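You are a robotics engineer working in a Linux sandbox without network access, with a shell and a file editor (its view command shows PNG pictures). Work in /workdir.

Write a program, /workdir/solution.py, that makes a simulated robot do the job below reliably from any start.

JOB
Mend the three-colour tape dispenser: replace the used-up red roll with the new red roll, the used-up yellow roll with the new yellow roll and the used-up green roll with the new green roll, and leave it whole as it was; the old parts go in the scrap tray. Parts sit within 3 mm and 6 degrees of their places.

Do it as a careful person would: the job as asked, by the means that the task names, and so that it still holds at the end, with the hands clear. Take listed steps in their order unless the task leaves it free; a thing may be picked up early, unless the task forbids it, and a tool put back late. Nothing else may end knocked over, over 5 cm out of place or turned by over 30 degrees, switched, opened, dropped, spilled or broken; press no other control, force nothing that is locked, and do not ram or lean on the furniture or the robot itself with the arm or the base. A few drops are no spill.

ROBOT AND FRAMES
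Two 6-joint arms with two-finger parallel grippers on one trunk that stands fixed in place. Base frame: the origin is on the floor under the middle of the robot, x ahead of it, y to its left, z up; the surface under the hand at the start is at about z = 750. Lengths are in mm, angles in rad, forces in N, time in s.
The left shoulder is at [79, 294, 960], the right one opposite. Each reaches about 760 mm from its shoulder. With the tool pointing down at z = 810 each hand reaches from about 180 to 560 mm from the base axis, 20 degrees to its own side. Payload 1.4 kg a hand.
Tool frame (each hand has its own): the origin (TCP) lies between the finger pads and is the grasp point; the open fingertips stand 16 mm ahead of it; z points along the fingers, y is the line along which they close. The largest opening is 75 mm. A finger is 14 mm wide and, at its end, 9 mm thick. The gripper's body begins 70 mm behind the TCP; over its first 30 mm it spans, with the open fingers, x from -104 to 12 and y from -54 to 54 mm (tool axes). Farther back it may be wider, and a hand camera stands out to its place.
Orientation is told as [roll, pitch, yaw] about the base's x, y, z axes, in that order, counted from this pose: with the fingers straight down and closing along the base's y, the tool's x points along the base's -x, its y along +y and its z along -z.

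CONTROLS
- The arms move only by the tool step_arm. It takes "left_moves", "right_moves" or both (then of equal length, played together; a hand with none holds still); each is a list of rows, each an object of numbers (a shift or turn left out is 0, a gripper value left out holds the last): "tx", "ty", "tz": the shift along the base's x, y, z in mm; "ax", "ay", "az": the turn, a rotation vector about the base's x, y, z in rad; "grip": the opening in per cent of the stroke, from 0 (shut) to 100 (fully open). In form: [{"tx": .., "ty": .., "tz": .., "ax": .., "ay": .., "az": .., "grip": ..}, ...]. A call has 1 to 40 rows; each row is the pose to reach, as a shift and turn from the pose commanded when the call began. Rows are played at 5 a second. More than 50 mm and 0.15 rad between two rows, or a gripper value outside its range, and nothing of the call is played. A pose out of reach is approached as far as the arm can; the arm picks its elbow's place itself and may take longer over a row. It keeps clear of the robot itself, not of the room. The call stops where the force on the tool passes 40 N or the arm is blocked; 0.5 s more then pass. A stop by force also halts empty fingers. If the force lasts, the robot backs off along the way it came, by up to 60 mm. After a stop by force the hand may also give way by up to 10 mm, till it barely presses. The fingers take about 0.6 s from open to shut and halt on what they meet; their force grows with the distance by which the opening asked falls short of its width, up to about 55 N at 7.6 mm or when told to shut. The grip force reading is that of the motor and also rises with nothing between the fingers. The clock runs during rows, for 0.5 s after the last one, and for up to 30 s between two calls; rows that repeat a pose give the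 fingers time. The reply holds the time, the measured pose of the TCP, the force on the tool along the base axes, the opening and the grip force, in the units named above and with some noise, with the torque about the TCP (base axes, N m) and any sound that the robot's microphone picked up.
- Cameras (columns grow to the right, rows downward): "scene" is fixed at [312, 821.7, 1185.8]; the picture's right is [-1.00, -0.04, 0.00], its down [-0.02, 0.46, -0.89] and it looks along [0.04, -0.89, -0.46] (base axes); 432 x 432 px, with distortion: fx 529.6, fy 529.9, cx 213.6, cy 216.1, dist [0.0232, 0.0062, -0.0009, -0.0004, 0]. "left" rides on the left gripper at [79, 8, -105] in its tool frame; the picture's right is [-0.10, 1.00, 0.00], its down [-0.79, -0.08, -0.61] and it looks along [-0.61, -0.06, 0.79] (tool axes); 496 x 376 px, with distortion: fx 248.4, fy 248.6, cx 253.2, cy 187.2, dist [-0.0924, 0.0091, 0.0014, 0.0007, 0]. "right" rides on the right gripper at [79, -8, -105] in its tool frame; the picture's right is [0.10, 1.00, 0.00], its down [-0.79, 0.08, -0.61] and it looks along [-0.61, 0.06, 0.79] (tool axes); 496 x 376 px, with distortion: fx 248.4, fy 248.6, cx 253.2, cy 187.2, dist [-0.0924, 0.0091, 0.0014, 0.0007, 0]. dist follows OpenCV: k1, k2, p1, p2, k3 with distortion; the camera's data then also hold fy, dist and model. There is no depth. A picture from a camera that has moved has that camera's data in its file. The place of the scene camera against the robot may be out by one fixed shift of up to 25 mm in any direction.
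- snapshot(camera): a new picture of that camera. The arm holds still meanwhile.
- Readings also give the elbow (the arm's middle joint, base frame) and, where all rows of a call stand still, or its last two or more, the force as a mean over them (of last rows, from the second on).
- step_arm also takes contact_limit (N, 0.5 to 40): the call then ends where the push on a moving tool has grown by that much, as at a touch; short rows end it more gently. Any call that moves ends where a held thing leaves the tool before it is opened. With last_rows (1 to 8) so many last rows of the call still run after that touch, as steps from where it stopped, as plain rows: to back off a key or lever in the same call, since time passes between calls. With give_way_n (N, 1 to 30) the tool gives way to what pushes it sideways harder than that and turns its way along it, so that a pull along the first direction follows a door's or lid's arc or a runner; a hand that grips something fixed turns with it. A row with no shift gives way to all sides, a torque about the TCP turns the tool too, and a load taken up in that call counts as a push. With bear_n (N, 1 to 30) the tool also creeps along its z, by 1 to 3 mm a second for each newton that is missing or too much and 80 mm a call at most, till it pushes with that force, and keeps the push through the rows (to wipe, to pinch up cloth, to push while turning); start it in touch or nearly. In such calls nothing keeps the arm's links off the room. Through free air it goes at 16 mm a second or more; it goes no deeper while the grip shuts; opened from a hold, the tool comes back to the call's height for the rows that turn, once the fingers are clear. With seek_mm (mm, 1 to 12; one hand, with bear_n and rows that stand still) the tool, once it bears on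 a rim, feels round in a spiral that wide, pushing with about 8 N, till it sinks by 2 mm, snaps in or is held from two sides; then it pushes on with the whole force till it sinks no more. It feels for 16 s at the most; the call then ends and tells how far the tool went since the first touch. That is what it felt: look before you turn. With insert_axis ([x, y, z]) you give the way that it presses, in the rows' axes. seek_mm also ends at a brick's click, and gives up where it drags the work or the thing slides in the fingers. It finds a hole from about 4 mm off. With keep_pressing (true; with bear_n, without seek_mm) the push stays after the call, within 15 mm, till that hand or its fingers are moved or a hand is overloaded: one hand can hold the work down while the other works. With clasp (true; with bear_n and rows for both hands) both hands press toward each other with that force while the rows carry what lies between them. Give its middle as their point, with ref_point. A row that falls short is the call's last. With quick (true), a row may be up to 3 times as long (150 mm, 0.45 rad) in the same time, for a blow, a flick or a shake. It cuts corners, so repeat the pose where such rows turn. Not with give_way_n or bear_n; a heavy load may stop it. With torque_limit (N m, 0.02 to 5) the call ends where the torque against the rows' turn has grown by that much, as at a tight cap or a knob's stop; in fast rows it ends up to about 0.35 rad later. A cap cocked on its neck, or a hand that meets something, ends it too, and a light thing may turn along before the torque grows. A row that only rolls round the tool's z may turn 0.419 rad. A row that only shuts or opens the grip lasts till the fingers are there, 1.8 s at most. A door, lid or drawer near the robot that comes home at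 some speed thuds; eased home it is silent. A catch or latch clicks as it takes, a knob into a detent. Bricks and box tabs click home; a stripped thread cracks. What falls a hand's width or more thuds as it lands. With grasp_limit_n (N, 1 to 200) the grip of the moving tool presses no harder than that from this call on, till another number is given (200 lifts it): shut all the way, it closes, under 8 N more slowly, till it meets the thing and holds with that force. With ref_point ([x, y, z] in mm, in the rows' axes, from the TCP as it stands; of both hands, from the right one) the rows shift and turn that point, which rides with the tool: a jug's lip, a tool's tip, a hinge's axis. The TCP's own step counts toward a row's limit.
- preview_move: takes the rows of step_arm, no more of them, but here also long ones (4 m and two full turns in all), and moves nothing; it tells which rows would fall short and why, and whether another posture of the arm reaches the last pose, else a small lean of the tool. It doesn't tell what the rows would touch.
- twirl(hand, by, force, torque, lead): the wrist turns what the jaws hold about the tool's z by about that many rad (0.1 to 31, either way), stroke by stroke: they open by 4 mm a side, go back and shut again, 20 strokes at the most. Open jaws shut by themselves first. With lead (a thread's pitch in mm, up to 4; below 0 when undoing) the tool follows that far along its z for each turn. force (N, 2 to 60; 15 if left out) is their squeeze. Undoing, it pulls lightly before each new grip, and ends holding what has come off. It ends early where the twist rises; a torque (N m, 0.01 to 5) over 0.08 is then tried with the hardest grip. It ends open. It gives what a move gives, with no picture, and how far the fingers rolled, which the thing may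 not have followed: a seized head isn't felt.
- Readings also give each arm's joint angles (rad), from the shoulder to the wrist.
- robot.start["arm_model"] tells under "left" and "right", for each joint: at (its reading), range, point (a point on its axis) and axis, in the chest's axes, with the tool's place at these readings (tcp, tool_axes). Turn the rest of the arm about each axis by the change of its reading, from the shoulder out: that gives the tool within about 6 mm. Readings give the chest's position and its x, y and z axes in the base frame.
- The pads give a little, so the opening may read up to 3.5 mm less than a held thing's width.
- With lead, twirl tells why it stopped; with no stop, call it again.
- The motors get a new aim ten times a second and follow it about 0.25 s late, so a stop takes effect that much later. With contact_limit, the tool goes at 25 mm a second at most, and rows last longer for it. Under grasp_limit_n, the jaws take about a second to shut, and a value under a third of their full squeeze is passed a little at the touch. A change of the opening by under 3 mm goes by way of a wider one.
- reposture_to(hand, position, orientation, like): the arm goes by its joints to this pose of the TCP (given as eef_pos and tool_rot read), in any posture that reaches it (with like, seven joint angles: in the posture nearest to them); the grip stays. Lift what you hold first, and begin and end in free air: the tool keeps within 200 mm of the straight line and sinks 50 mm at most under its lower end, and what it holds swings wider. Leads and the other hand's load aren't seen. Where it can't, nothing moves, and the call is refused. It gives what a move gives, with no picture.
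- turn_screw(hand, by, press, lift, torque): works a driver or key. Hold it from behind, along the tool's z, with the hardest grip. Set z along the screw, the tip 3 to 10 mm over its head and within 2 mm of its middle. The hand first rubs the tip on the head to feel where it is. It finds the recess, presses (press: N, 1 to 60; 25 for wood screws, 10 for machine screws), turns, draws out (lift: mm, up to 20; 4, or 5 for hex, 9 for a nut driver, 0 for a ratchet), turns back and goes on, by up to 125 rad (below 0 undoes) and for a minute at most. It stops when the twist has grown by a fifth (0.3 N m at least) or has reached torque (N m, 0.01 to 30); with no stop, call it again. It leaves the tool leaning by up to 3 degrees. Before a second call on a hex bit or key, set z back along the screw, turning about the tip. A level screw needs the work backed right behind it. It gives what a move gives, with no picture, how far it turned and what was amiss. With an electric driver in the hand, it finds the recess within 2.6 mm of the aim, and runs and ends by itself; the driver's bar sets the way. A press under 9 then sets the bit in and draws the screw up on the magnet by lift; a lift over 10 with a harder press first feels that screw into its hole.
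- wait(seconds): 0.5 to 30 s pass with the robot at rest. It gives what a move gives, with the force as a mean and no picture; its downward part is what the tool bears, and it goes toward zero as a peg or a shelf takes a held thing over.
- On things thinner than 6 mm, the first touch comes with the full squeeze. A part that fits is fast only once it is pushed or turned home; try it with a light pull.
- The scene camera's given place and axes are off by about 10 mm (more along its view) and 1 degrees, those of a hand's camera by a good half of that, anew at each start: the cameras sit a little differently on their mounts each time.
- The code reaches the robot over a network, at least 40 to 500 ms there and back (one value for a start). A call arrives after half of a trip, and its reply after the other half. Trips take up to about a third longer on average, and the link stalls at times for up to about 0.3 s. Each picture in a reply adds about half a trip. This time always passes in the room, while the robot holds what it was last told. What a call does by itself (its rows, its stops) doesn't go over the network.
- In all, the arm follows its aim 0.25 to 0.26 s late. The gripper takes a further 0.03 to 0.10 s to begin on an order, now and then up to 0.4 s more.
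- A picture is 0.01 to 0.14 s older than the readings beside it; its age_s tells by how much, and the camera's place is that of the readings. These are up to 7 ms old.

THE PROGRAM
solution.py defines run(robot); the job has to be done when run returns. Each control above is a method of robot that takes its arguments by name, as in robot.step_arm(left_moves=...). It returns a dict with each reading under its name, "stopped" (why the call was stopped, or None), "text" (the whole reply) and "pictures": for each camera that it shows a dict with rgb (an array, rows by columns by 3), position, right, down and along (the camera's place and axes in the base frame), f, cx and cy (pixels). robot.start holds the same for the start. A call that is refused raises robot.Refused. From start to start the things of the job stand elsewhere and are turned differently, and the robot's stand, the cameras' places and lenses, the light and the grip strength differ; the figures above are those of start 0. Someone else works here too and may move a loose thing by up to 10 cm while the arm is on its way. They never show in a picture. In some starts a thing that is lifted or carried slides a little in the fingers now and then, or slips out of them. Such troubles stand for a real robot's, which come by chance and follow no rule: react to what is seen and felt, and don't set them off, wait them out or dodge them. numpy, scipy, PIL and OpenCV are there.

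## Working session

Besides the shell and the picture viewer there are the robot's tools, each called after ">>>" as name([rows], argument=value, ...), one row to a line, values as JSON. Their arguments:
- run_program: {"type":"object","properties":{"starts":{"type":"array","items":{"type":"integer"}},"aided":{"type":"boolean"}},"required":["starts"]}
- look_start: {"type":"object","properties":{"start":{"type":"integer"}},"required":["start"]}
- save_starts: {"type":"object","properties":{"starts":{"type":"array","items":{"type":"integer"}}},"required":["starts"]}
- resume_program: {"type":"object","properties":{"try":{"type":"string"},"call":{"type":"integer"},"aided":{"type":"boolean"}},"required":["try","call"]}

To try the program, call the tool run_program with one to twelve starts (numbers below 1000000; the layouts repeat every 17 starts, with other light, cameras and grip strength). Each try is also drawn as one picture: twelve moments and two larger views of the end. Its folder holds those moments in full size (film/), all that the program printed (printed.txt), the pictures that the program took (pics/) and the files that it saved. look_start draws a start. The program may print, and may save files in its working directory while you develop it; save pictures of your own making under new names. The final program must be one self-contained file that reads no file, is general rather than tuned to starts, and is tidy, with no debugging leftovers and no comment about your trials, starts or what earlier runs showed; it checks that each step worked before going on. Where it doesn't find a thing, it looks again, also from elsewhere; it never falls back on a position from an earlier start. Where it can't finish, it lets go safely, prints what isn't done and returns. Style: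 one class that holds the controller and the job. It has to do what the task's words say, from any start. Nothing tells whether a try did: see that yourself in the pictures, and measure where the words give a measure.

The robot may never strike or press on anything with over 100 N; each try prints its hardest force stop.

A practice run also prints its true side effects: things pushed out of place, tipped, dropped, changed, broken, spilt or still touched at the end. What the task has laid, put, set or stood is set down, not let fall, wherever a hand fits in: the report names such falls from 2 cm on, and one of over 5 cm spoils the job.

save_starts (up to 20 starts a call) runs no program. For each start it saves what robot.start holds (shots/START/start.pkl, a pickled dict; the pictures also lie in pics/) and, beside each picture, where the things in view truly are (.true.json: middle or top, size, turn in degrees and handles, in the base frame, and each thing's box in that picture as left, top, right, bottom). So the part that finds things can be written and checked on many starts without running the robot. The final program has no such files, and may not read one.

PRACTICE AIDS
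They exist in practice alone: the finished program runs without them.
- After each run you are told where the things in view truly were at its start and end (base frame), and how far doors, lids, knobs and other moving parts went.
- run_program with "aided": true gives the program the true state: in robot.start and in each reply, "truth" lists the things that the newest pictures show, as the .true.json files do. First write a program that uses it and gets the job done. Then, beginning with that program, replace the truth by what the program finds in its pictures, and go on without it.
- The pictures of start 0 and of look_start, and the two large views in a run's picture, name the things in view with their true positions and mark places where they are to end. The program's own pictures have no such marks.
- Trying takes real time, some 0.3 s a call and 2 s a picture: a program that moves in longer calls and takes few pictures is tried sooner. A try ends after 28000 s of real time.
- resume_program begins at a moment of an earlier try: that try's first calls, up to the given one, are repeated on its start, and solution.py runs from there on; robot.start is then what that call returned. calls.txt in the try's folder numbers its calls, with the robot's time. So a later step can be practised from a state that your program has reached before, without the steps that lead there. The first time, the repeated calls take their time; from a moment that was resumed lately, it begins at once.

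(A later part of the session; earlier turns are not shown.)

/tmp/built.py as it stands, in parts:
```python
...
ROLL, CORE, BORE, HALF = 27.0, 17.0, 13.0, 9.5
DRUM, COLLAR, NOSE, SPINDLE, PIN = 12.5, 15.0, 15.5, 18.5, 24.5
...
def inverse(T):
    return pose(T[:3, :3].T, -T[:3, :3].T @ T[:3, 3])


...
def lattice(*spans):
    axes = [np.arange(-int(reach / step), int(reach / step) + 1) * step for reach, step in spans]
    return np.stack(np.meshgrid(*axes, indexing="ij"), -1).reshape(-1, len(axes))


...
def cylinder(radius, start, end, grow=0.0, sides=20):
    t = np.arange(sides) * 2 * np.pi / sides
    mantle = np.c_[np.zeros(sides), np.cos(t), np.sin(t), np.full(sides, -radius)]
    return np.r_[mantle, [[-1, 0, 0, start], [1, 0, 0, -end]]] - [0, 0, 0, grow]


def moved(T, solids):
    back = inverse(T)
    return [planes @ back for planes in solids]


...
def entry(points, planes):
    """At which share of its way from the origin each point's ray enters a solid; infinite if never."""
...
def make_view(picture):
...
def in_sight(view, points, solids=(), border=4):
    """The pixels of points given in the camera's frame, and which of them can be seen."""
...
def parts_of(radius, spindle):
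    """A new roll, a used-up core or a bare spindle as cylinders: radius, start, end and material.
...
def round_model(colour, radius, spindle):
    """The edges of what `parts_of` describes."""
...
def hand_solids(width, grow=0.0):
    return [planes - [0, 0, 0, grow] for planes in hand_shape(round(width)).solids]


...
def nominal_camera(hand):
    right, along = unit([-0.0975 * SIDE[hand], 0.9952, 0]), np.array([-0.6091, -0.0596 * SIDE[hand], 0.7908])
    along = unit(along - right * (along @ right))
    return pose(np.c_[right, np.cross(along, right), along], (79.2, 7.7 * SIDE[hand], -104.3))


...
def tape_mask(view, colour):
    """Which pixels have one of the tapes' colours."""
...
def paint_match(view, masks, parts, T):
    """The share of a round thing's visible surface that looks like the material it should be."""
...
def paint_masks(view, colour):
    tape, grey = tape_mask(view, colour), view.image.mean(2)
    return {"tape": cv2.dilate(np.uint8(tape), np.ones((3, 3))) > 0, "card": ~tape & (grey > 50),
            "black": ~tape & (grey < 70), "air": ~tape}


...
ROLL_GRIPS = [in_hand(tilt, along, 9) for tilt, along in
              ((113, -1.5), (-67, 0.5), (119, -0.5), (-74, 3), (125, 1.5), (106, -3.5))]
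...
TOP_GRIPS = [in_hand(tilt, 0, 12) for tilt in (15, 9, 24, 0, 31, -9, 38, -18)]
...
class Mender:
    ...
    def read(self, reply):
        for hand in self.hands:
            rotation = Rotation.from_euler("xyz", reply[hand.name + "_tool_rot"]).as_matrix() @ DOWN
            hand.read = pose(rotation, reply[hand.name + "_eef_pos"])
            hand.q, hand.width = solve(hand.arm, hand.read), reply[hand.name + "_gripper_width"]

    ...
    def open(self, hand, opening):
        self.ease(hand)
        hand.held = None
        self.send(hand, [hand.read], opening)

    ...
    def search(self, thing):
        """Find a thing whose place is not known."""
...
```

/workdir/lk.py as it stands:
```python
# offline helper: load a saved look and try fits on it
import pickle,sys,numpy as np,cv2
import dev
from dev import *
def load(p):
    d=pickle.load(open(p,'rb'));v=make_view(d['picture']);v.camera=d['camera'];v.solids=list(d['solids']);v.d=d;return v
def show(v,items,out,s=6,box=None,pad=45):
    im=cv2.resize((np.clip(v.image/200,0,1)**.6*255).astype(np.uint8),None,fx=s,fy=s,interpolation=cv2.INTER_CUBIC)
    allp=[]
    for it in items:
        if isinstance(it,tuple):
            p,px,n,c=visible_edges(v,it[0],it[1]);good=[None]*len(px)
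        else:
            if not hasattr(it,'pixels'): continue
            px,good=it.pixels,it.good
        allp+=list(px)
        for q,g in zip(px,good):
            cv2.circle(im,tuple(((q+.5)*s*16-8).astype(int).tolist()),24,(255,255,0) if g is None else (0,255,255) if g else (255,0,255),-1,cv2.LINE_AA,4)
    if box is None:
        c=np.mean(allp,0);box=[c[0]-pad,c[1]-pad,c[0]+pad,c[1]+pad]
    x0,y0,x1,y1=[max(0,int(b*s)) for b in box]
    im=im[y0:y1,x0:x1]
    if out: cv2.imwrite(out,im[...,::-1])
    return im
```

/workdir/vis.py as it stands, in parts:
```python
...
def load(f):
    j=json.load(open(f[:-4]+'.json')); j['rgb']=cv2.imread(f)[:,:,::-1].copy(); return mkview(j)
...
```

>>> run_program(starts=[34,36])

```text
start 34: the program ran to its end; ended at 958 s after 482 calls; force stops 0; side effects: none; picture: runs/026_start34/film.png
truly, at the start (base frame, mm): three-colour tape dispenser middle [370.0, 90.0, 778.0], turned -143.0 degrees; ribbed spindle middle [427.0, 104.0, 795.0], turned -147.0 degrees; ribbed spindle middle [384.0, 72.0, 795.0], turned -147.0 degrees; ribbed spindle middle [341.0, 39.0, 795.0], turned -147.0 degrees; red roll middle [572.0, -43.0, 759.0], turned -55.0 degrees; yellow roll middle [265.0, -298.0, 759.0], turned 68.0 degrees; green roll middle [370.0, -93.0, 759.0], turned 177.0 degrees; used-up red roll middle [427.0, 104.0, 795.0], turned 38.0 degrees; used-up yellow roll middle [384.0, 72.0, 795.0], turned 38.0 degrees; used-up green roll middle [341.0, 39.0, 795.0], turned 38.0 degrees; scrap top [471.0, 338.0, 754.0], turned -86.0 degrees; scrap tray middle [471.0, 338.0, 762.0], turned -86.0 degrees; supply tray middle [471.0, -228.0, 756.0], turned -95.0 degrees; tape spindle middle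 [622.0, 37.0, 787.0], turned 90.0 degrees; empty tape core middle [622.0, 33.0, 787.0], turned 100.0 degrees; tape dispenser middle [612.0, 37.0, 776.0], turned -90.0 degrees
truly, at the end (base frame, mm): three-colour tape dispenser middle [370.0, 90.0, 778.0], turned -143.0 degrees; ribbed spindle middle [517.0, -117.0, 764.0], turned -107.0 degrees; ribbed spindle middle [384.0, 71.0, 795.0], turned 127.0 degrees; ribbed spindle middle [342.0, 39.0, 795.0], turned 127.0 degrees; red roll middle [427.0, 107.0, 791.0], turned -53.0 degrees; yellow roll middle [384.0, 71.0, 795.0], turned -53.0 degrees; green roll middle [342.0, 39.0, 795.0], turned -53.0 degrees; used-up red roll middle [523.0, 347.0, 771.0], turned -86.0 degrees; used-up yellow roll middle [423.0, 340.0, 771.0], turned -86.0 degrees; used-up green roll middle [476.0, 335.0, 771.0], turned 94.0 degrees; scrap top [471.0, 338.0, 754.0], turned -86.0 degrees; scrap tray middle [471.0, 338.0, 762.0], turned -86.0 degrees; supply tray middle [471.0, -228.0, 756.0], turned -95.0 degrees; stapler arm middle [331.0, -701.0, 791.0], turned to -0.0 degrees (shut 0.0, open 9.0); stapler middle [330.0, -700.0, 766.0], turned -20.0 degrees; front right aerial middle [670.0, 403.0, 820.0], turned to -16.2 degrees (shut 0.0, open -75.0)
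truly, parts that move: front right aerial turns from 0 (shut) to -75 (open) degrees: -16.2 at the start, -16.2 to -16.2 on the way, -16.2 at the end; stapler arm turns from 0 (shut) to 9 (open) degrees: -0 at the start, -0 to -0 on the way, -0 at the end; tape end slides from 0 (shut) to 90 (open) mm: 0 at the start, 0 to 0 on the way, 0 at the end; right aerial turns from 0 (shut) to -75 (open) degrees: -5.1 at the start, -5.1 to -5.1 on the way, -5.1 at the end
the right arm stopped: stopped in row 7 (right hand): the held thing left the tool; the commanded pose is now the measured one
the spindle has come loose in the new green roll
the new green roll is caught on an edge
the new green roll is caught on an edge

start 36: the program ran to its end; ended at 718 s after 395 calls; force stops 0; side effects: none; picture: runs/026_start36/film.png
truly, at the start (base frame, mm): three-colour tape dispenser middle [349.0, 109.0, 778.0], turned -35.0 degrees; ribbed spindle middle [318.0, 159.0, 795.0], turned -40.0 degrees; ribbed spindle middle [362.0, 128.0, 795.0], turned -40.0 degrees; ribbed spindle middle [406.0, 97.0, 795.0], turned -40.0 degrees; red roll middle [395.0, -140.0, 763.0], turned -90.0 degrees; yellow roll middle [318.0, -145.0, 763.0], turned 103.0 degrees; green roll middle [354.0, -259.0, 759.0], turned 147.0 degrees; used-up red roll middle [318.0, 159.0, 795.0], turned 146.0 degrees; used-up yellow roll middle [362.0, 128.0, 795.0], turned 146.0 degrees; used-up green roll middle [406.0, 97.0, 795.0], turned 146.0 degrees; scrap top [486.0, 331.0, 754.0], turned -102.0 degrees; supply tray middle [395.0, -140.0, 756.0], turned -90.0 degrees; scrap tray middle [486.0, 331.0, 762.0], turned -102.0 degrees; tape spindle middle [622.0, 87.0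, 787.0], turned 90.0 degrees; empty tape core middle [622.0, 84.0, 787.0], turned 100.0 degrees; tape dispenser middle [612.0, 87.0, 776.0], turned -90.0 degrees
truly, at the end (base frame, mm): three-colour tape dispenser middle [349.0, 109.0, 778.0], turned -35.0 degrees; ribbed spindle middle [318.0, 159.0, 795.0], turned -125.0 degrees; ribbed spindle middle [362.0, 128.0, 795.0], turned -125.0 degrees; ribbed spindle middle [407.0, 96.0, 795.0], turned -125.0 degrees; red roll middle [318.0, 159.0, 795.0], turned -125.0 degrees; yellow roll middle [362.0, 128.0, 795.0], turned 55.0 degrees; green roll middle [407.0, 96.0, 795.0], turned 55.0 degrees; used-up red roll middle [535.0, 318.0, 771.0], turned 79.0 degrees; used-up yellow roll middle [437.0, 345.0, 771.0], turned -101.0 degrees; used-up green roll middle [487.0, 327.0, 771.0], turned 79.0 degrees; scrap tray middle [486.0, 331.0, 762.0], turned -102.0 degrees; stapler arm middle [331.0, -650.0, 791.0], turned to -0.0 degrees (shut 0.0, open 9.0); stapler middle [330.0, -650.0, 766.0], turned -20.0 degrees; supply tray middle [394.0, -142.0, 756.0], turned -90.0 degrees; highlighter middle [490.0, -650.0, 759.0], turned -10.0 degrees; front right aerial middle [670.0, 453.0, 820.0], turned to -16.2 degrees (shut 0.0, open -75.0)
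truly, parts that move: front right aerial turns from 0 (shut) to -75 (open) degrees: -16.2 at the start, -16.2 to -16.2 on the way, -16.2 at the end; stapler arm turns from 0 (shut) to 9 (open) degrees: -0 at the start, -0 to -0 on the way, -0 at the end; tape end slides from 0 (shut) to 90 (open) mm: 0 at the start, 0 to 0 on the way, 0 at the end; right aerial turns from 0 (shut) to -75 (open) degrees: -5.1 at the start, -5.1 to -5.1 on the way, -5.1 at the end
```

```bash
cd /workdir/runs/026_start34; grep -n -i "stop\|heard" calls.txt | head -30 | cut -c1-220; sed -n 1,5p calls.txt | cut -c1-200; ls pics | grep png | head -80 | tr '\n' ' '
```

```text
1 4.4 s step_arm
2 8.4 s step_arm
3 11.5 s step_arm
4 12.0 s snapshot
5 15.2 s step_arm
000_left.png 000_right.png 000_scene.png 005_right.png 008_right.png 010_right.png 013_right.png 015_right.png 018_left.png 020_left.png 023_left.png 027_left.png 030_left.png 033_right.png 035_right.png 045_right.png 048_right.png 059_left.png 068_left.png 071_left.png 073_right.png 077_right.png 087_left.png 091_left.png 099_left.png 103_right.png 106_right.png 118_right.png 126_right.png 134_right.png 137_right.png 144_right.png 147_right.png 149_left.png 152_left.png 161_left.png 164_right.png 167_right.png 181_left.png 186_left.png 189_left.png 203_left.png 206_left.png 214_left.png 217_left.png 219_right.png 222_right.png 232_left.png 236_left.png 243_left.png 246_right.png 250_right.png 261_right.png 272_right.png 274_right.png 276_left.png 279_left.png 288_left.png 290_right.png 293_right.png 301_left.png 305_left.png 308_left.png 322_left.png 325_left.png 332_left.png 336_left.png 338_right.png 341_right.png 350_left.png 354_left.png 361_left.png 364_right.png 367_right.png 379_right.png 386_right.png 388_right.png 390_left.png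 394_left.png 402_left.png 
```

View /workdir/runs/026_start34/film.png

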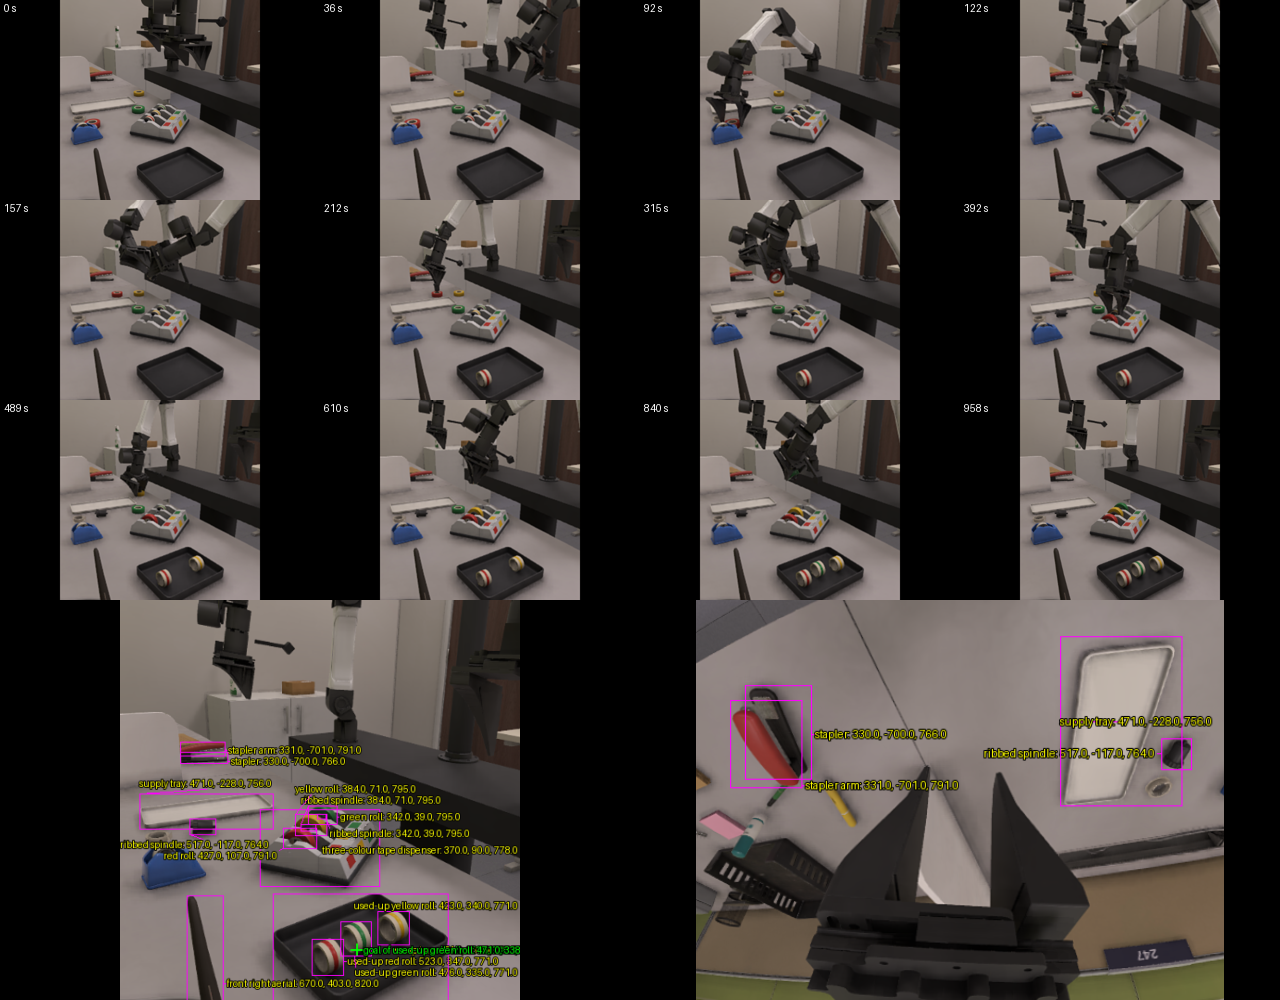

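```bash
cd /workdir/runs/026_start34/pics; cat ../../../mont.py | head -20; python3 ../../../mont.py /workdir/v/m.jpg 4 0.8 106_right.png 118_right.png 126_right.png 134_right.png 137_right.png 144_right.png 147_right.png 149_left.png 161_left.png 167_right.png 181_left.png 186_left.png 189_left.png 203_left.png; sed -n 100,205p ../calls.txt | awk '{printf "%s:%s%s ", $1,$2,substr($4,1,2)}'
```

```text
import sys
from PIL import Image, ImageDraw
def mont(files,out,cols=2,scale=1.0,crop=None,labels=None):
    ims=[Image.open(f).convert('RGB') if isinstance(f,str) else Image.fromarray(f) for f in files]
    if crop: ims=[i.crop(crop) for i in ims]
    ims=[i.resize((int(i.width*scale),int(i.height*scale)),Image.BICUBIC) for i in ims]
    w=max(i.width for i in ims);h=max(i.height for i in ims)
    W=Image.new('RGB',(w*cols,h*((len(ims)+cols-1)//cols)))
    for k,i in enumerate(ims):
        lab=labels[k] if labels else (files[k].split('/')[-1] if isinstance(files[k],str) else str(k))
        ImageDraw.Draw(i).text((3,3),lab,fill=(255,255,0))
        W.paste(i,((k%cols)*w,(k//cols)*h))
    W.save(out)
if __name__=='__main__':
    out,cols,scale=sys.argv[1],int(sys.argv[2]),float(sys.argv[3])
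    fs=sys.argv[4:]; crop=None
    if ',' in fs[0]: crop=tuple(map(int,fs[0].split(','))); fs=fs[1:]
    mont(fs,out,cols,scale,crop)
100:229.4st 101:231.8st 102:233.7st 103:234.0sn 104:240.6st 105:242.0st 106:243.5st 107:244.8st 108:246.1st 109:248.5st 110:248.8sn 111:256.0st 112:256.4sn 113:259.4st 114:260.6st 115:261.9st 116:263.2st 117:265.5st 118:267.4st 119:267.8sn 120:278.3st 121:278.7sn 122:287.8st 123:288.2sn 124:290.7st 125:292.2st 126:292.6sn 127:294.7st 128:296.0st 129:297.3st 130:298.8st 131:300.9st 132:302.1st 133:304.8st 134:305.1sn 135:314.8st 136:315.2sn 137:318.0st 138:319.5st 139:319.9sn 140:322.0st 141:323.3st 142:324.7st 143:326.1st 144:327.5st 145:328.9st 146:330.4st 147:331.9st 148:333.5st 149:335.0st 150:336.1st 151:338.6st 152:338.9sn 153:345.4st 154:348.9st 155:352.5st 156:352.8sn 157:356.5st 158:357.5st 159:357.9sn 160:360.0st 161:361.1st 162:362.3st 163:363.3st 164:364.4st 165:365.5st 166:366.5st 167:367.8st 168:369.1st 169:370.1st 170:371.5st 171:373.7st 172:374.1sn 173:378.4st 174:383.9st 175:384.2sn 176:386.2st 177:387.5st 178:388.8st 179:390.1st 180:392.2st 181:394.3st 182:394.6sn 183:400.8st 184:403.9st 185:404.2sn 186:409.0st 187:409.4sn 188:411.4st 189:412.6st 190:413.0sn 191:414.9st 192:416.2st 193:417.5st 194:418.8st 195:421.9st 196:423.0st 197:425.3st 198:428.6st 199:429.0sn 200:438.7st 201:443.5st 202:443.9sn 203:446.6st 204:447.9st 205:449.2st 
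```

View /workdir/v/m.jpg

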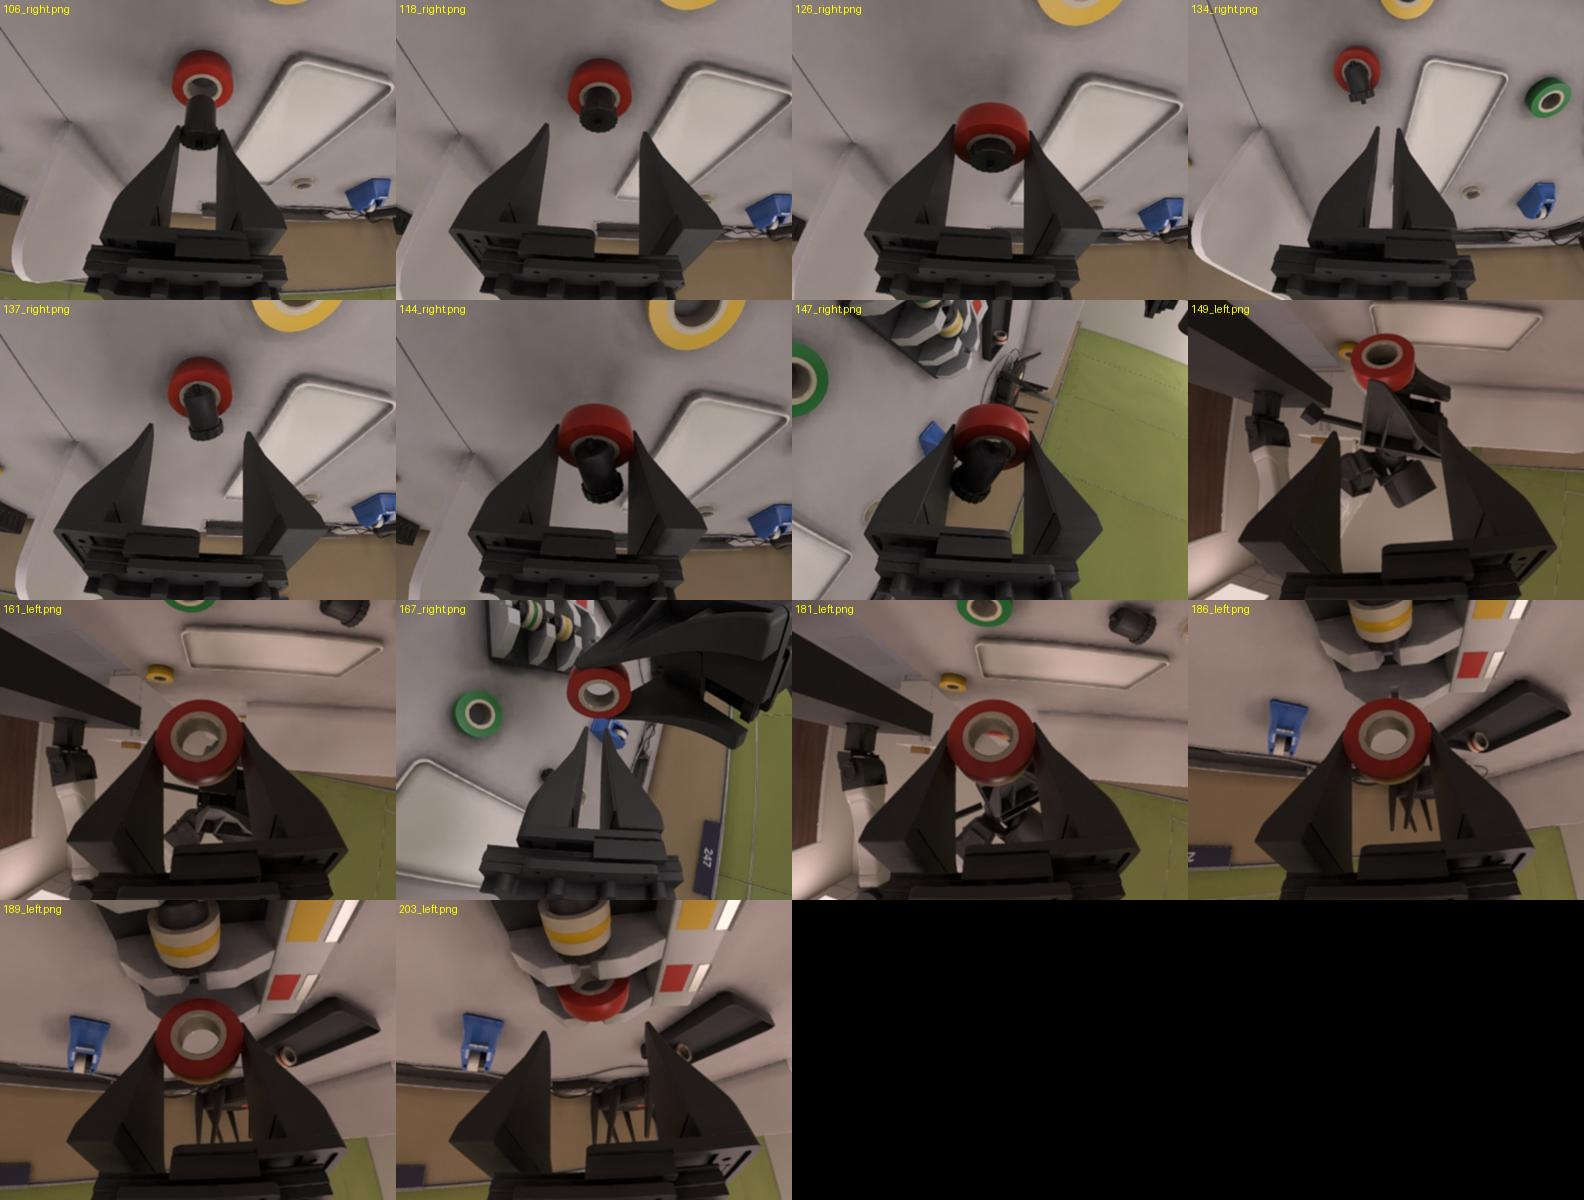

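```bash
cd /workdir; python3 - <<'EOF'
import glob,re,pickle,numpy as np
np.set_printoptions(precision=0,suppress=True)
n=0
for d in sorted(glob.glob('runs/0[12]*')):
    try: L=open(d+'/log.txt').read().split('\n');calls=pickle.load(open(d+'/calls.pkl','rb'))
    except Exception: continue
    step='';snaps=[]
    for l in L:
        if '==' in l and 'meet' not in l: step=l.split('==')[1]
        if '== push_home' in l: snaps.append(0)
        if 'snap' in l and 'heard' in l and 'push_home' in step: snaps[-1]+=1
        if 'shut' in l and 'True' in l: n+=1
        if '!!' in l and 'left the tool' in l:
            i=int(re.match(r'\[(\d+)',l).group(1));k,kw,r=calls[i-1];h='left' if 'left_moves' in kw else 'right'
            print(d[5:],i,step,re.search(r'row \d+',l).group(0),'of',len(kw[h+'_moves']),np.array(r[h+'_eef_pos']),'before',np.array(next(c[2] for c in calls[i-2::-1] if 't' in c[2])[h+'_eef_pos']))
    if 0 in snaps: print('   ',d[5:],'snaps',snaps)
print(n)
EOF
sed -n 1,76p src/d_find.py
```

```text
015_start12 220  hand_over left row 7 of 15 [421.  -7. 926.] before [433. -22. 812.]
016_start0 338  pick left new green roll new green roll row 6 of 6 [ 271. -128.  817.] before [ 272. -129.  772.]
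022_start4 346  pick right new green roll row 6 of 6 [ 372. -323.  816.] before [ 372. -322.  768.]
023_start0 85  pick right new red roll row 6 of 6 [568. -54. 804.] before [572. -51. 765.]
024_start5 331  pick right spindle of the red roll row 1 of 1 [ 397. -330.  791.] before [ 399. -330.  785.]
    024_start6 snaps [1, 1, 0]
025_start11 113  pick right new red roll row 6 of 6 [512. -88. 825.] before [516. -88. 777.]
025_start9 268  pick left new red roll row 6 of 6 [467. 144. 850.] before [469. 145. 806.]
363

# ------------------------------------------------------------------- finding things by colour

def tape_mask(view, colour):
    """Which pixels have one of the tapes' colours."""
    image = cv2.GaussianBlur(view.image, (0, 0), 0.8)
    level = image.mean(2)
    plain = (image.max(2) - image.min(2) < 0.3 * level) & (level > 60)
    if plain.any():
        image = image / unit(np.median(image[plain], 0))
    hue, saturation, value = cv2.split(cv2.cvtColor(np.float32(image / 441), cv2.COLOR_RGB2HSV))
    middle, spread, least = {"red": (0, 16, 0.42), "yellow": (46, 12, 0.55), "green": (135, 28, 0.38)}[colour]
    return (np.abs((hue - middle + 180) % 360 - 180) < spread) & (saturation > least) & (value > 0.1)


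def colour_blobs(view, colour):
    """The middles and areas of the patches of one of the tapes' colours."""
    _, _, stats, middles = cv2.connectedComponentsWithStats(np.uint8(tape_mask(view, colour)))
    return [(middle, stat[4]) for middle, stat in zip(middles[1:], stats[1:]) if stat[4] >= 10]


def on_desk(point):
    return 120 < point[0] < 760 and abs(point[1]) < 620


def dispenser_guesses(view):
    """Poses of the dispenser that rows of red, yellow and green patches suggest."""
    guesses = []
    for _, ahead, height in (*LABELS, (0, 0, 10)):
        spots = {}
        for colour in COLOURS:
            pixels = [middle for middle, _ in colour_blobs(view, colour)]
            places = on_level(view, pixels, TABLE + AXLE_HEIGHT + height) if pixels else []
            spots[colour] = [p for p in places if on_desk(p)]
        for red in spots["red"]:
            for green in spots["green"]:
                middle = (red + green) / 2
                if abs(norm(red - green) - 108) < 22 and any(norm(p - middle) < 12 for p in spots["yellow"]):
                    guess = axis_pose(middle, red - green, Z) @ shift((0, -ahead, -height))
                    if all(apart(guess, other)[0] > 10 for other in guesses):
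                        guesses.append(guess)
    return guesses


def patches(view, thing):
    """Places, just above the desk, of patches that have the colour and about the size of a thing."""
    if thing.radius == DRUM:
        grey, seen = top_view(view, CELLS, TABLE + DRUM, np.log(view.image.mean(2) + 15))
        grey = np.where(seen, grey, np.log(135))
        contrast = cv2.GaussianBlur(grey, (0, 0), 6) - cv2.GaussianBlur(grey, (0, 0), 2)
        peaks = (contrast == cv2.dilate(contrast, np.ones((7, 7)))) & (contrast > 0.15) & seen
        return [np.r_[cell, TABLE + DRUM] for cell in CELLS[peaks] if on_desk(cell)]
    places, (least, most) = [], (300, 5500) if thing.radius == ROLL else (25, 500)
    for middle, area in colour_blobs(view, thing.colour):
        place = on_level(view, middle, TABLE + DRUM)[0]
        if on_desk(place) and least < area * (norm(place - view.camera[:3, 3]) / view.focal[0]) ** 2 < most:
            places.append(place)
    return places


def paint_match(view, masks, parts, T):
    """The share of a round thing's visible surface that looks like the material it should be."""
    rays = T[:3, 3] + lattice((42, 2), (42, 2), (0, 1))
    shares = np.array([entry(rays, planes) for planes in moved(T, [cylinder(*part[:3]) for part in parts])])
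    hit = np.isfinite(shares.min(0))
    pixels, seen = in_sight(view, rays[hit] * shares.min(0)[hit, None])
    columns, rows = np.rint(pixels[seen]).astype(int).T
    agrees = np.array([masks[part[3]] for part in parts])[shares.argmin(0)[hit][seen], rows, columns]
    return agrees.sum() / (len(agrees) + 5)


def likeliest(fits):
    """The fit of a round thing whose edges and colours agree best with the picture, if they do at all."""
    return max((f for f in fits if f.score > 0.6 and f.count > 35 and f.paint > 0.8),
               key=lambda f: f.score * f.count * f.paint ** 4, default=None)
```

```bash
cd /workdir; cat > t_black.py <<'EOF'
import glob,re,sys,collections
from lk import *
import dev
def black_share(view,colour,radius,spindle,T,level=70):
    parts=parts_of(radius,spindle)
    rays = T[:3, 3] + lattice((42, 1), (42, 1), (0, 1))
    shares = np.array([entry(rays, planes) for planes in moved(T, [cylinder(*part[:3],-1.0*(part[3]=='black')) for part in parts])])
    hit = np.isfinite(shares.min(0))&np.array([p[3]=='black' for p in parts])[shares.argmin(0)]
    pixels, seen = in_sight(view, rays[hit] * shares.min(0)[hit, None])
    c,r=np.rint(pixels[seen]).astype(int).T
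    g=view.image.mean(2)[r,c];tape=tape_mask(view,colour)[r,c]
    return ((g<level)&~tape).mean() if len(g) else -1,len(g),np.median(g) if len(g) else -1
def spindle_model(colour,radius):
    m=round_model(colour,DRUM,0)
    return m
if __name__=='__main__':
  res=collections.defaultdict(list)
  for d in sorted(glob.glob('runs/02[345]_start*')):
    for l in open(d+'/log.txt'):
        m=re.search(r'^\[(\d+).* held (new|used-up) (\w+) roll (\d\.\d\d).* sp (\S+)',l)
        if not m: continue
        f=glob.glob(f'{d}/dbg/{int(m.group(1)):03d}_*.pkl')
        if not f or float(m.group(4))<.5: continue
        v=load(f[0]);radius=ROLL if m.group(2)=='new' else CORE;T=v.d['fits'][0][0]
        v.solids=v.solids[:9]
        a=v.d['holds'][:3,0];kind=m.group(2)[0]+(' top' if abs(a[2])>.68 else ' 113' if a[0]<0 else ' -67')+(' none' if m.group(5)=='None' else '')
        res[kind].append((*black_share(v,m.group(3),radius,0,T),f[0][5:]))
  np.set_printoptions(precision=2)
  for k,r in sorted(res.items()):
    a=np.array([x[:3] for x in r]);print(k,len(a),'share',np.percentile(a[:,0],[0,5,50,95,100]),'n',np.percentile(a[:,1],[0,50]),'grey',np.percentile(a[:,2],[0,5,50,95,100]).round(),[x[3] for x in sorted(r,reverse='none' in k)[:2]])
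EOF
python3 t_black.py
```

```text
n -67 177 share [0.25 0.99 1.   1.   1.  ] n [530. 722.] grey [14. 14. 20. 39. 81.] ['025_start11/dbg/147_l.pkl', '025_start9/dbg/129_l.pkl']
n 113 36 share [1. 1. 1. 1. 1.] n [471. 516.] grey [14. 15. 17. 22. 22.] ['025_start12/dbg/199_l.pkl', '025_start12/dbg/230_l.pkl']
n top 48 share [1. 1. 1. 1. 1.] n [590.  620.5] grey [ 7.  8. 13. 26. 32.] ['025_start12/dbg/084_r.pkl', '025_start20/dbg/357_l.pkl']
n top none 42 share [0.45 0.51 0.72 0.8  0.82] n [239. 605.] grey [31. 36. 47. 59. 70.] ['025_start23/dbg/489_r.pkl', '025_start27/dbg/086_r.pkl']
u -67 37 share [1. 1. 1. 1. 1.] n [739. 757.] grey [16. 16. 27. 40. 42.] ['025_start14/dbg/472_l.pkl', '025_start16/dbg/223_l.pkl']
u -67 none 34 share [0.03 0.26 0.43 0.74 0.91] n [725.  751.5] grey [ 44.  53.  81.  95. 132.] ['025_start14/dbg/212_l.pkl', '025_start15/dbg/069_l.pkl']
u 113 14 share [1. 1. 1. 1. 1.] n [484. 489.] grey [14. 14. 19. 21. 21.] ['025_start22/dbg/052_l.pkl', '025_start22/dbg/180_l.pkl']
u 113 none 13 share [0.23 0.25 0.48 0.69 0.79] n [487. 492.] grey [ 56.  58.  77.  96. 116.] ['025_start12/dbg/304_l.pkl', '025_start20/dbg/300_r.pkl']
u top none 2 share [0.65 0.67 0.83 0.98 1.  ] n [626.  627.5] grey [38. 38. 40. 41. 41.] ['025_start20/dbg/336_l.pkl', '025_start20/dbg/333_l.pkl']
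```

```bash
cd /workdir; python3 mont.py v/m.jpg 4 1.0 330,180,680,530 runs/025_start11/dbg/147_l.jpg runs/025_start9/dbg/129_l.jpg runs/025_start23/dbg/489_r.jpg runs/025_start20/dbg/336_l.jpg
```

```text
(no output)
```

View /workdir/v/m.jpg

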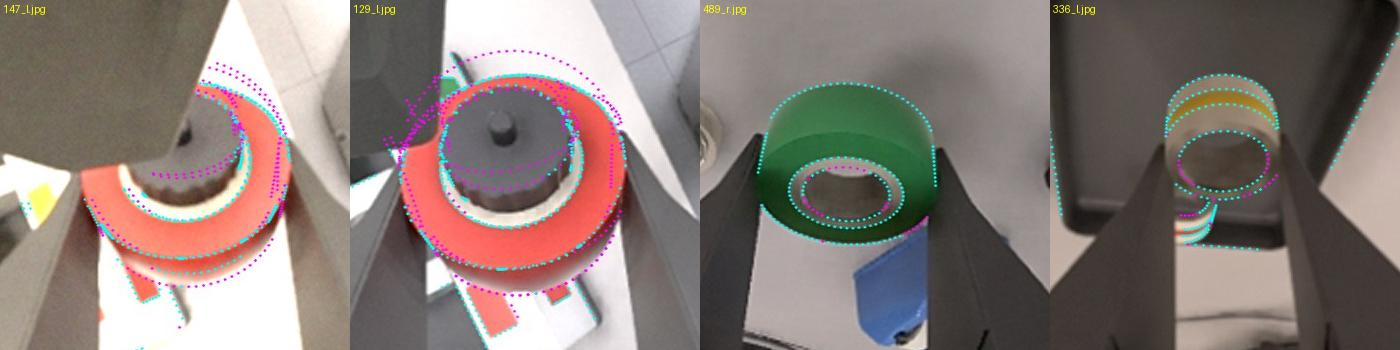

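```bash
cd /workdir; cat > t_black2.py <<'EOF'
import glob,re,sys,collections
from lk import *
import dev
def sample(view,parts,T,step=1.5):
    rays = T[:3, 3] + lattice((42, step), (42, step), (0, 1))
    shares = np.array([entry(rays, planes) for planes in moved(T, [cylinder(*part[:3]) for part in parts])])
    hit = np.isfinite(shares.min(0))
    pixels, seen = in_sight(view, rays[hit] * shares.min(0)[hit, None])
    c,r=np.rint(pixels[seen]).astype(int).T
    return np.array([p[3] for p in parts])[shares.argmin(0)[hit][seen]],view.image[r,c]
def feats(v,radius,T,out=0):
    mat,col=sample(v,parts_of(radius,out),T)
    b=col[mat=='black'];ring=col[mat!='black'];card=col[mat=='card']
    if len(b)<20 or len(card)<5: return None
    return [np.percentile(b.mean(1),60)/np.percentile(ring.max(1),70),np.percentile(b.mean(1),60)/np.percentile(card.mean(1),75),np.percentile(b.mean(1),80)/np.percentile(card.mean(1),75)]
if __name__=='__main__':
  res=collections.defaultdict(list)
  for d in sorted(glob.glob('runs/02[345]_start*')):
    for l in open(d+'/log.txt'):
        m=re.search(r'^\[(\d+).* held (new|used-up) (\w+) roll (\d\.\d\d).* sp (\S+)',l)
        if not m: continue
        f=glob.glob(f'{d}/dbg/{int(m.group(1)):03d}_*.pkl')
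        if not f or float(m.group(4))<.5: continue
        v=load(f[0]);radius=ROLL if m.group(2)=='new' else CORE;T=v.d['fits'][0][0]
        v.solids=v.solids[:9]
        a=v.d['holds'][:3,0];kind=m.group(2)[0]+(' top' if abs(a[2])>.68 else ' 113' if a[0]<0 else ' -67')+(' none' if m.group(5)=='None' else '')
        x=feats(v,radius,T)
        if x: res[kind].append((*x,f[0][5:]))
  for k,r in sorted(res.items()):
    a=np.array([x[:3] for x in r]);print(k,len(a),*[np.percentile(a[:,j],[0,5,50,95,100]).round(2).tolist() for j in range(3)])
EOF
python3 t_black2.py
```

```text
n -67 177 [0.22, 0.23, 0.29, 0.42, 0.48] [0.26, 0.32, 0.43, 0.64, 0.71] [0.31, 0.35, 0.46, 0.68, 0.79]
n 113 36 [0.23, 0.24, 0.28, 0.37, 0.42] [0.3, 0.31, 0.36, 0.4, 0.42] [0.32, 0.33, 0.39, 0.45, 0.47]
n top 48 [0.11, 0.12, 0.17, 0.31, 0.69] [0.17, 0.22, 0.3, 0.43, 1.0] [0.21, 0.25, 0.35, 0.6, 1.2]
n top none 41 [0.39, 0.43, 0.51, 0.86, 0.89] [0.37, 0.5, 0.69, 0.93, 1.01] [0.49, 0.65, 0.87, 1.06, 1.26]
u -67 37 [0.25, 0.29, 0.39, 0.56, 0.7] [0.3, 0.31, 0.43, 0.56, 0.73] [0.36, 0.36, 0.45, 0.59, 0.78]
u -67 none 34 [0.59, 0.79, 1.12, 1.42, 1.52] [0.5, 0.72, 0.97, 1.24, 1.42] [0.65, 0.96, 1.1, 1.62, 2.21]
u 113 14 [0.29, 0.3, 0.35, 0.37, 0.38] [0.33, 0.33, 0.36, 0.41, 0.42] [0.37, 0.38, 0.4, 0.48, 0.49]
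u 113 none 13 [0.79, 0.83, 1.04, 1.44, 1.46] [0.84, 0.89, 1.12, 1.49, 1.53] [1.05, 1.13, 1.63, 2.02, 2.03]
u top none 2 [0.4, 0.41, 0.51, 0.61, 0.62] [0.49, 0.51, 0.62, 0.73, 0.74] [0.56, 0.59, 0.92, 1.25, 1.29]
```

```bash
cd /workdir; cat > t_34.py <<'EOF'
from t_black2 import *
import json
from PIL import Image
def pic(p):
    j=json.load(open(p+'.json'));j['rgb']=np.array(Image.open(p+'.png').convert('RGB'));return j
def handview(p,hand,width):
    v=make_view(pic(p));v.solids=moved(inverse(nominal_camera(hand)),hand_solids(width,1.)[:3]);return v
if __name__=='__main__':
  for n in('161','181','186','189','144_r','147_r','126_r'):
    hand='right' if n[-1]=='r' else 'left'
    v=handview(f'runs/026_start34/pics/{n[:3]}_{hand}',hand,53);g=inverse(nominal_camera(hand))@(ROLL_GRIPS[1] if hand=='left' else TOP_GRIPS[0])
    masks=paint_masks(v,'red');o=n
    T=dev._fit(v,round_model('red',ROLL,None),g,12,.15).T
    for sp in(0,6,15,None):
        f=dev._fit(v,round_model('red',ROLL,sp),T,8,.15);o+=f' | {sp} {f.score:.2f}/{f.count} p{paint_match(v,masks,parts_of(ROLL,sp),f.T):.2f}'
    print(o,np.round(feats(v,ROLL,T),2).tolist())
EOF
python3 t_34.py
```

```text
161 | 0 0.63/106 p0.70 | 6 0.64/107 p0.65 | 15 0.58/86 p0.59 | None 0.68/130 p0.93 [0.9300000071525574, 1.0800000429153442, 1.409999966621399]
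181 | 0 0.67/112 p0.68 | 6 0.67/111 p0.65 | 15 0.63/93 p0.58 | None 0.68/131 p0.92 [0.9399999976158142, 1.1100000143051147, 1.3600000143051147]
186 | 0 0.65/108 p0.65 | 6 0.67/110 p0.62 | 15 0.60/89 p0.62 | None 0.75/144 p0.93 [0.9900000095367432, 1.0800000429153442, 1.4800000190734863]
189 | 0 0.67/113 p0.65 | 6 0.69/115 p0.62 | 15 0.61/90 p0.63 | None 0.76/147 p0.93 [1.0099999904632568, 1.0399999618530273, 1.600000023841858]
144_r | 0 0.55/81 p0.92 | 6 0.61/82 p0.88 | 15 0.59/88 p0.84 | None 0.48/86 p0.77 [0.23999999463558197, 0.38999998569488525, 0.5099999904632568]
147_r | 0 0.52/75 p0.81 | 6 0.53/70 p0.78 | 15 0.46/69 p0.75 | None 0.49/88 p0.69 [0.20000000298023224, 0.550000011920929, 0.6800000071525574]
126_r | 0 0.68/98 p0.94 | 6 0.62/84 p0.89 | 15 0.55/83 p0.77 | None 0.54/97 p0.82 [0.1899999976158142, 0.3100000023841858, 0.3499999940395355]
```

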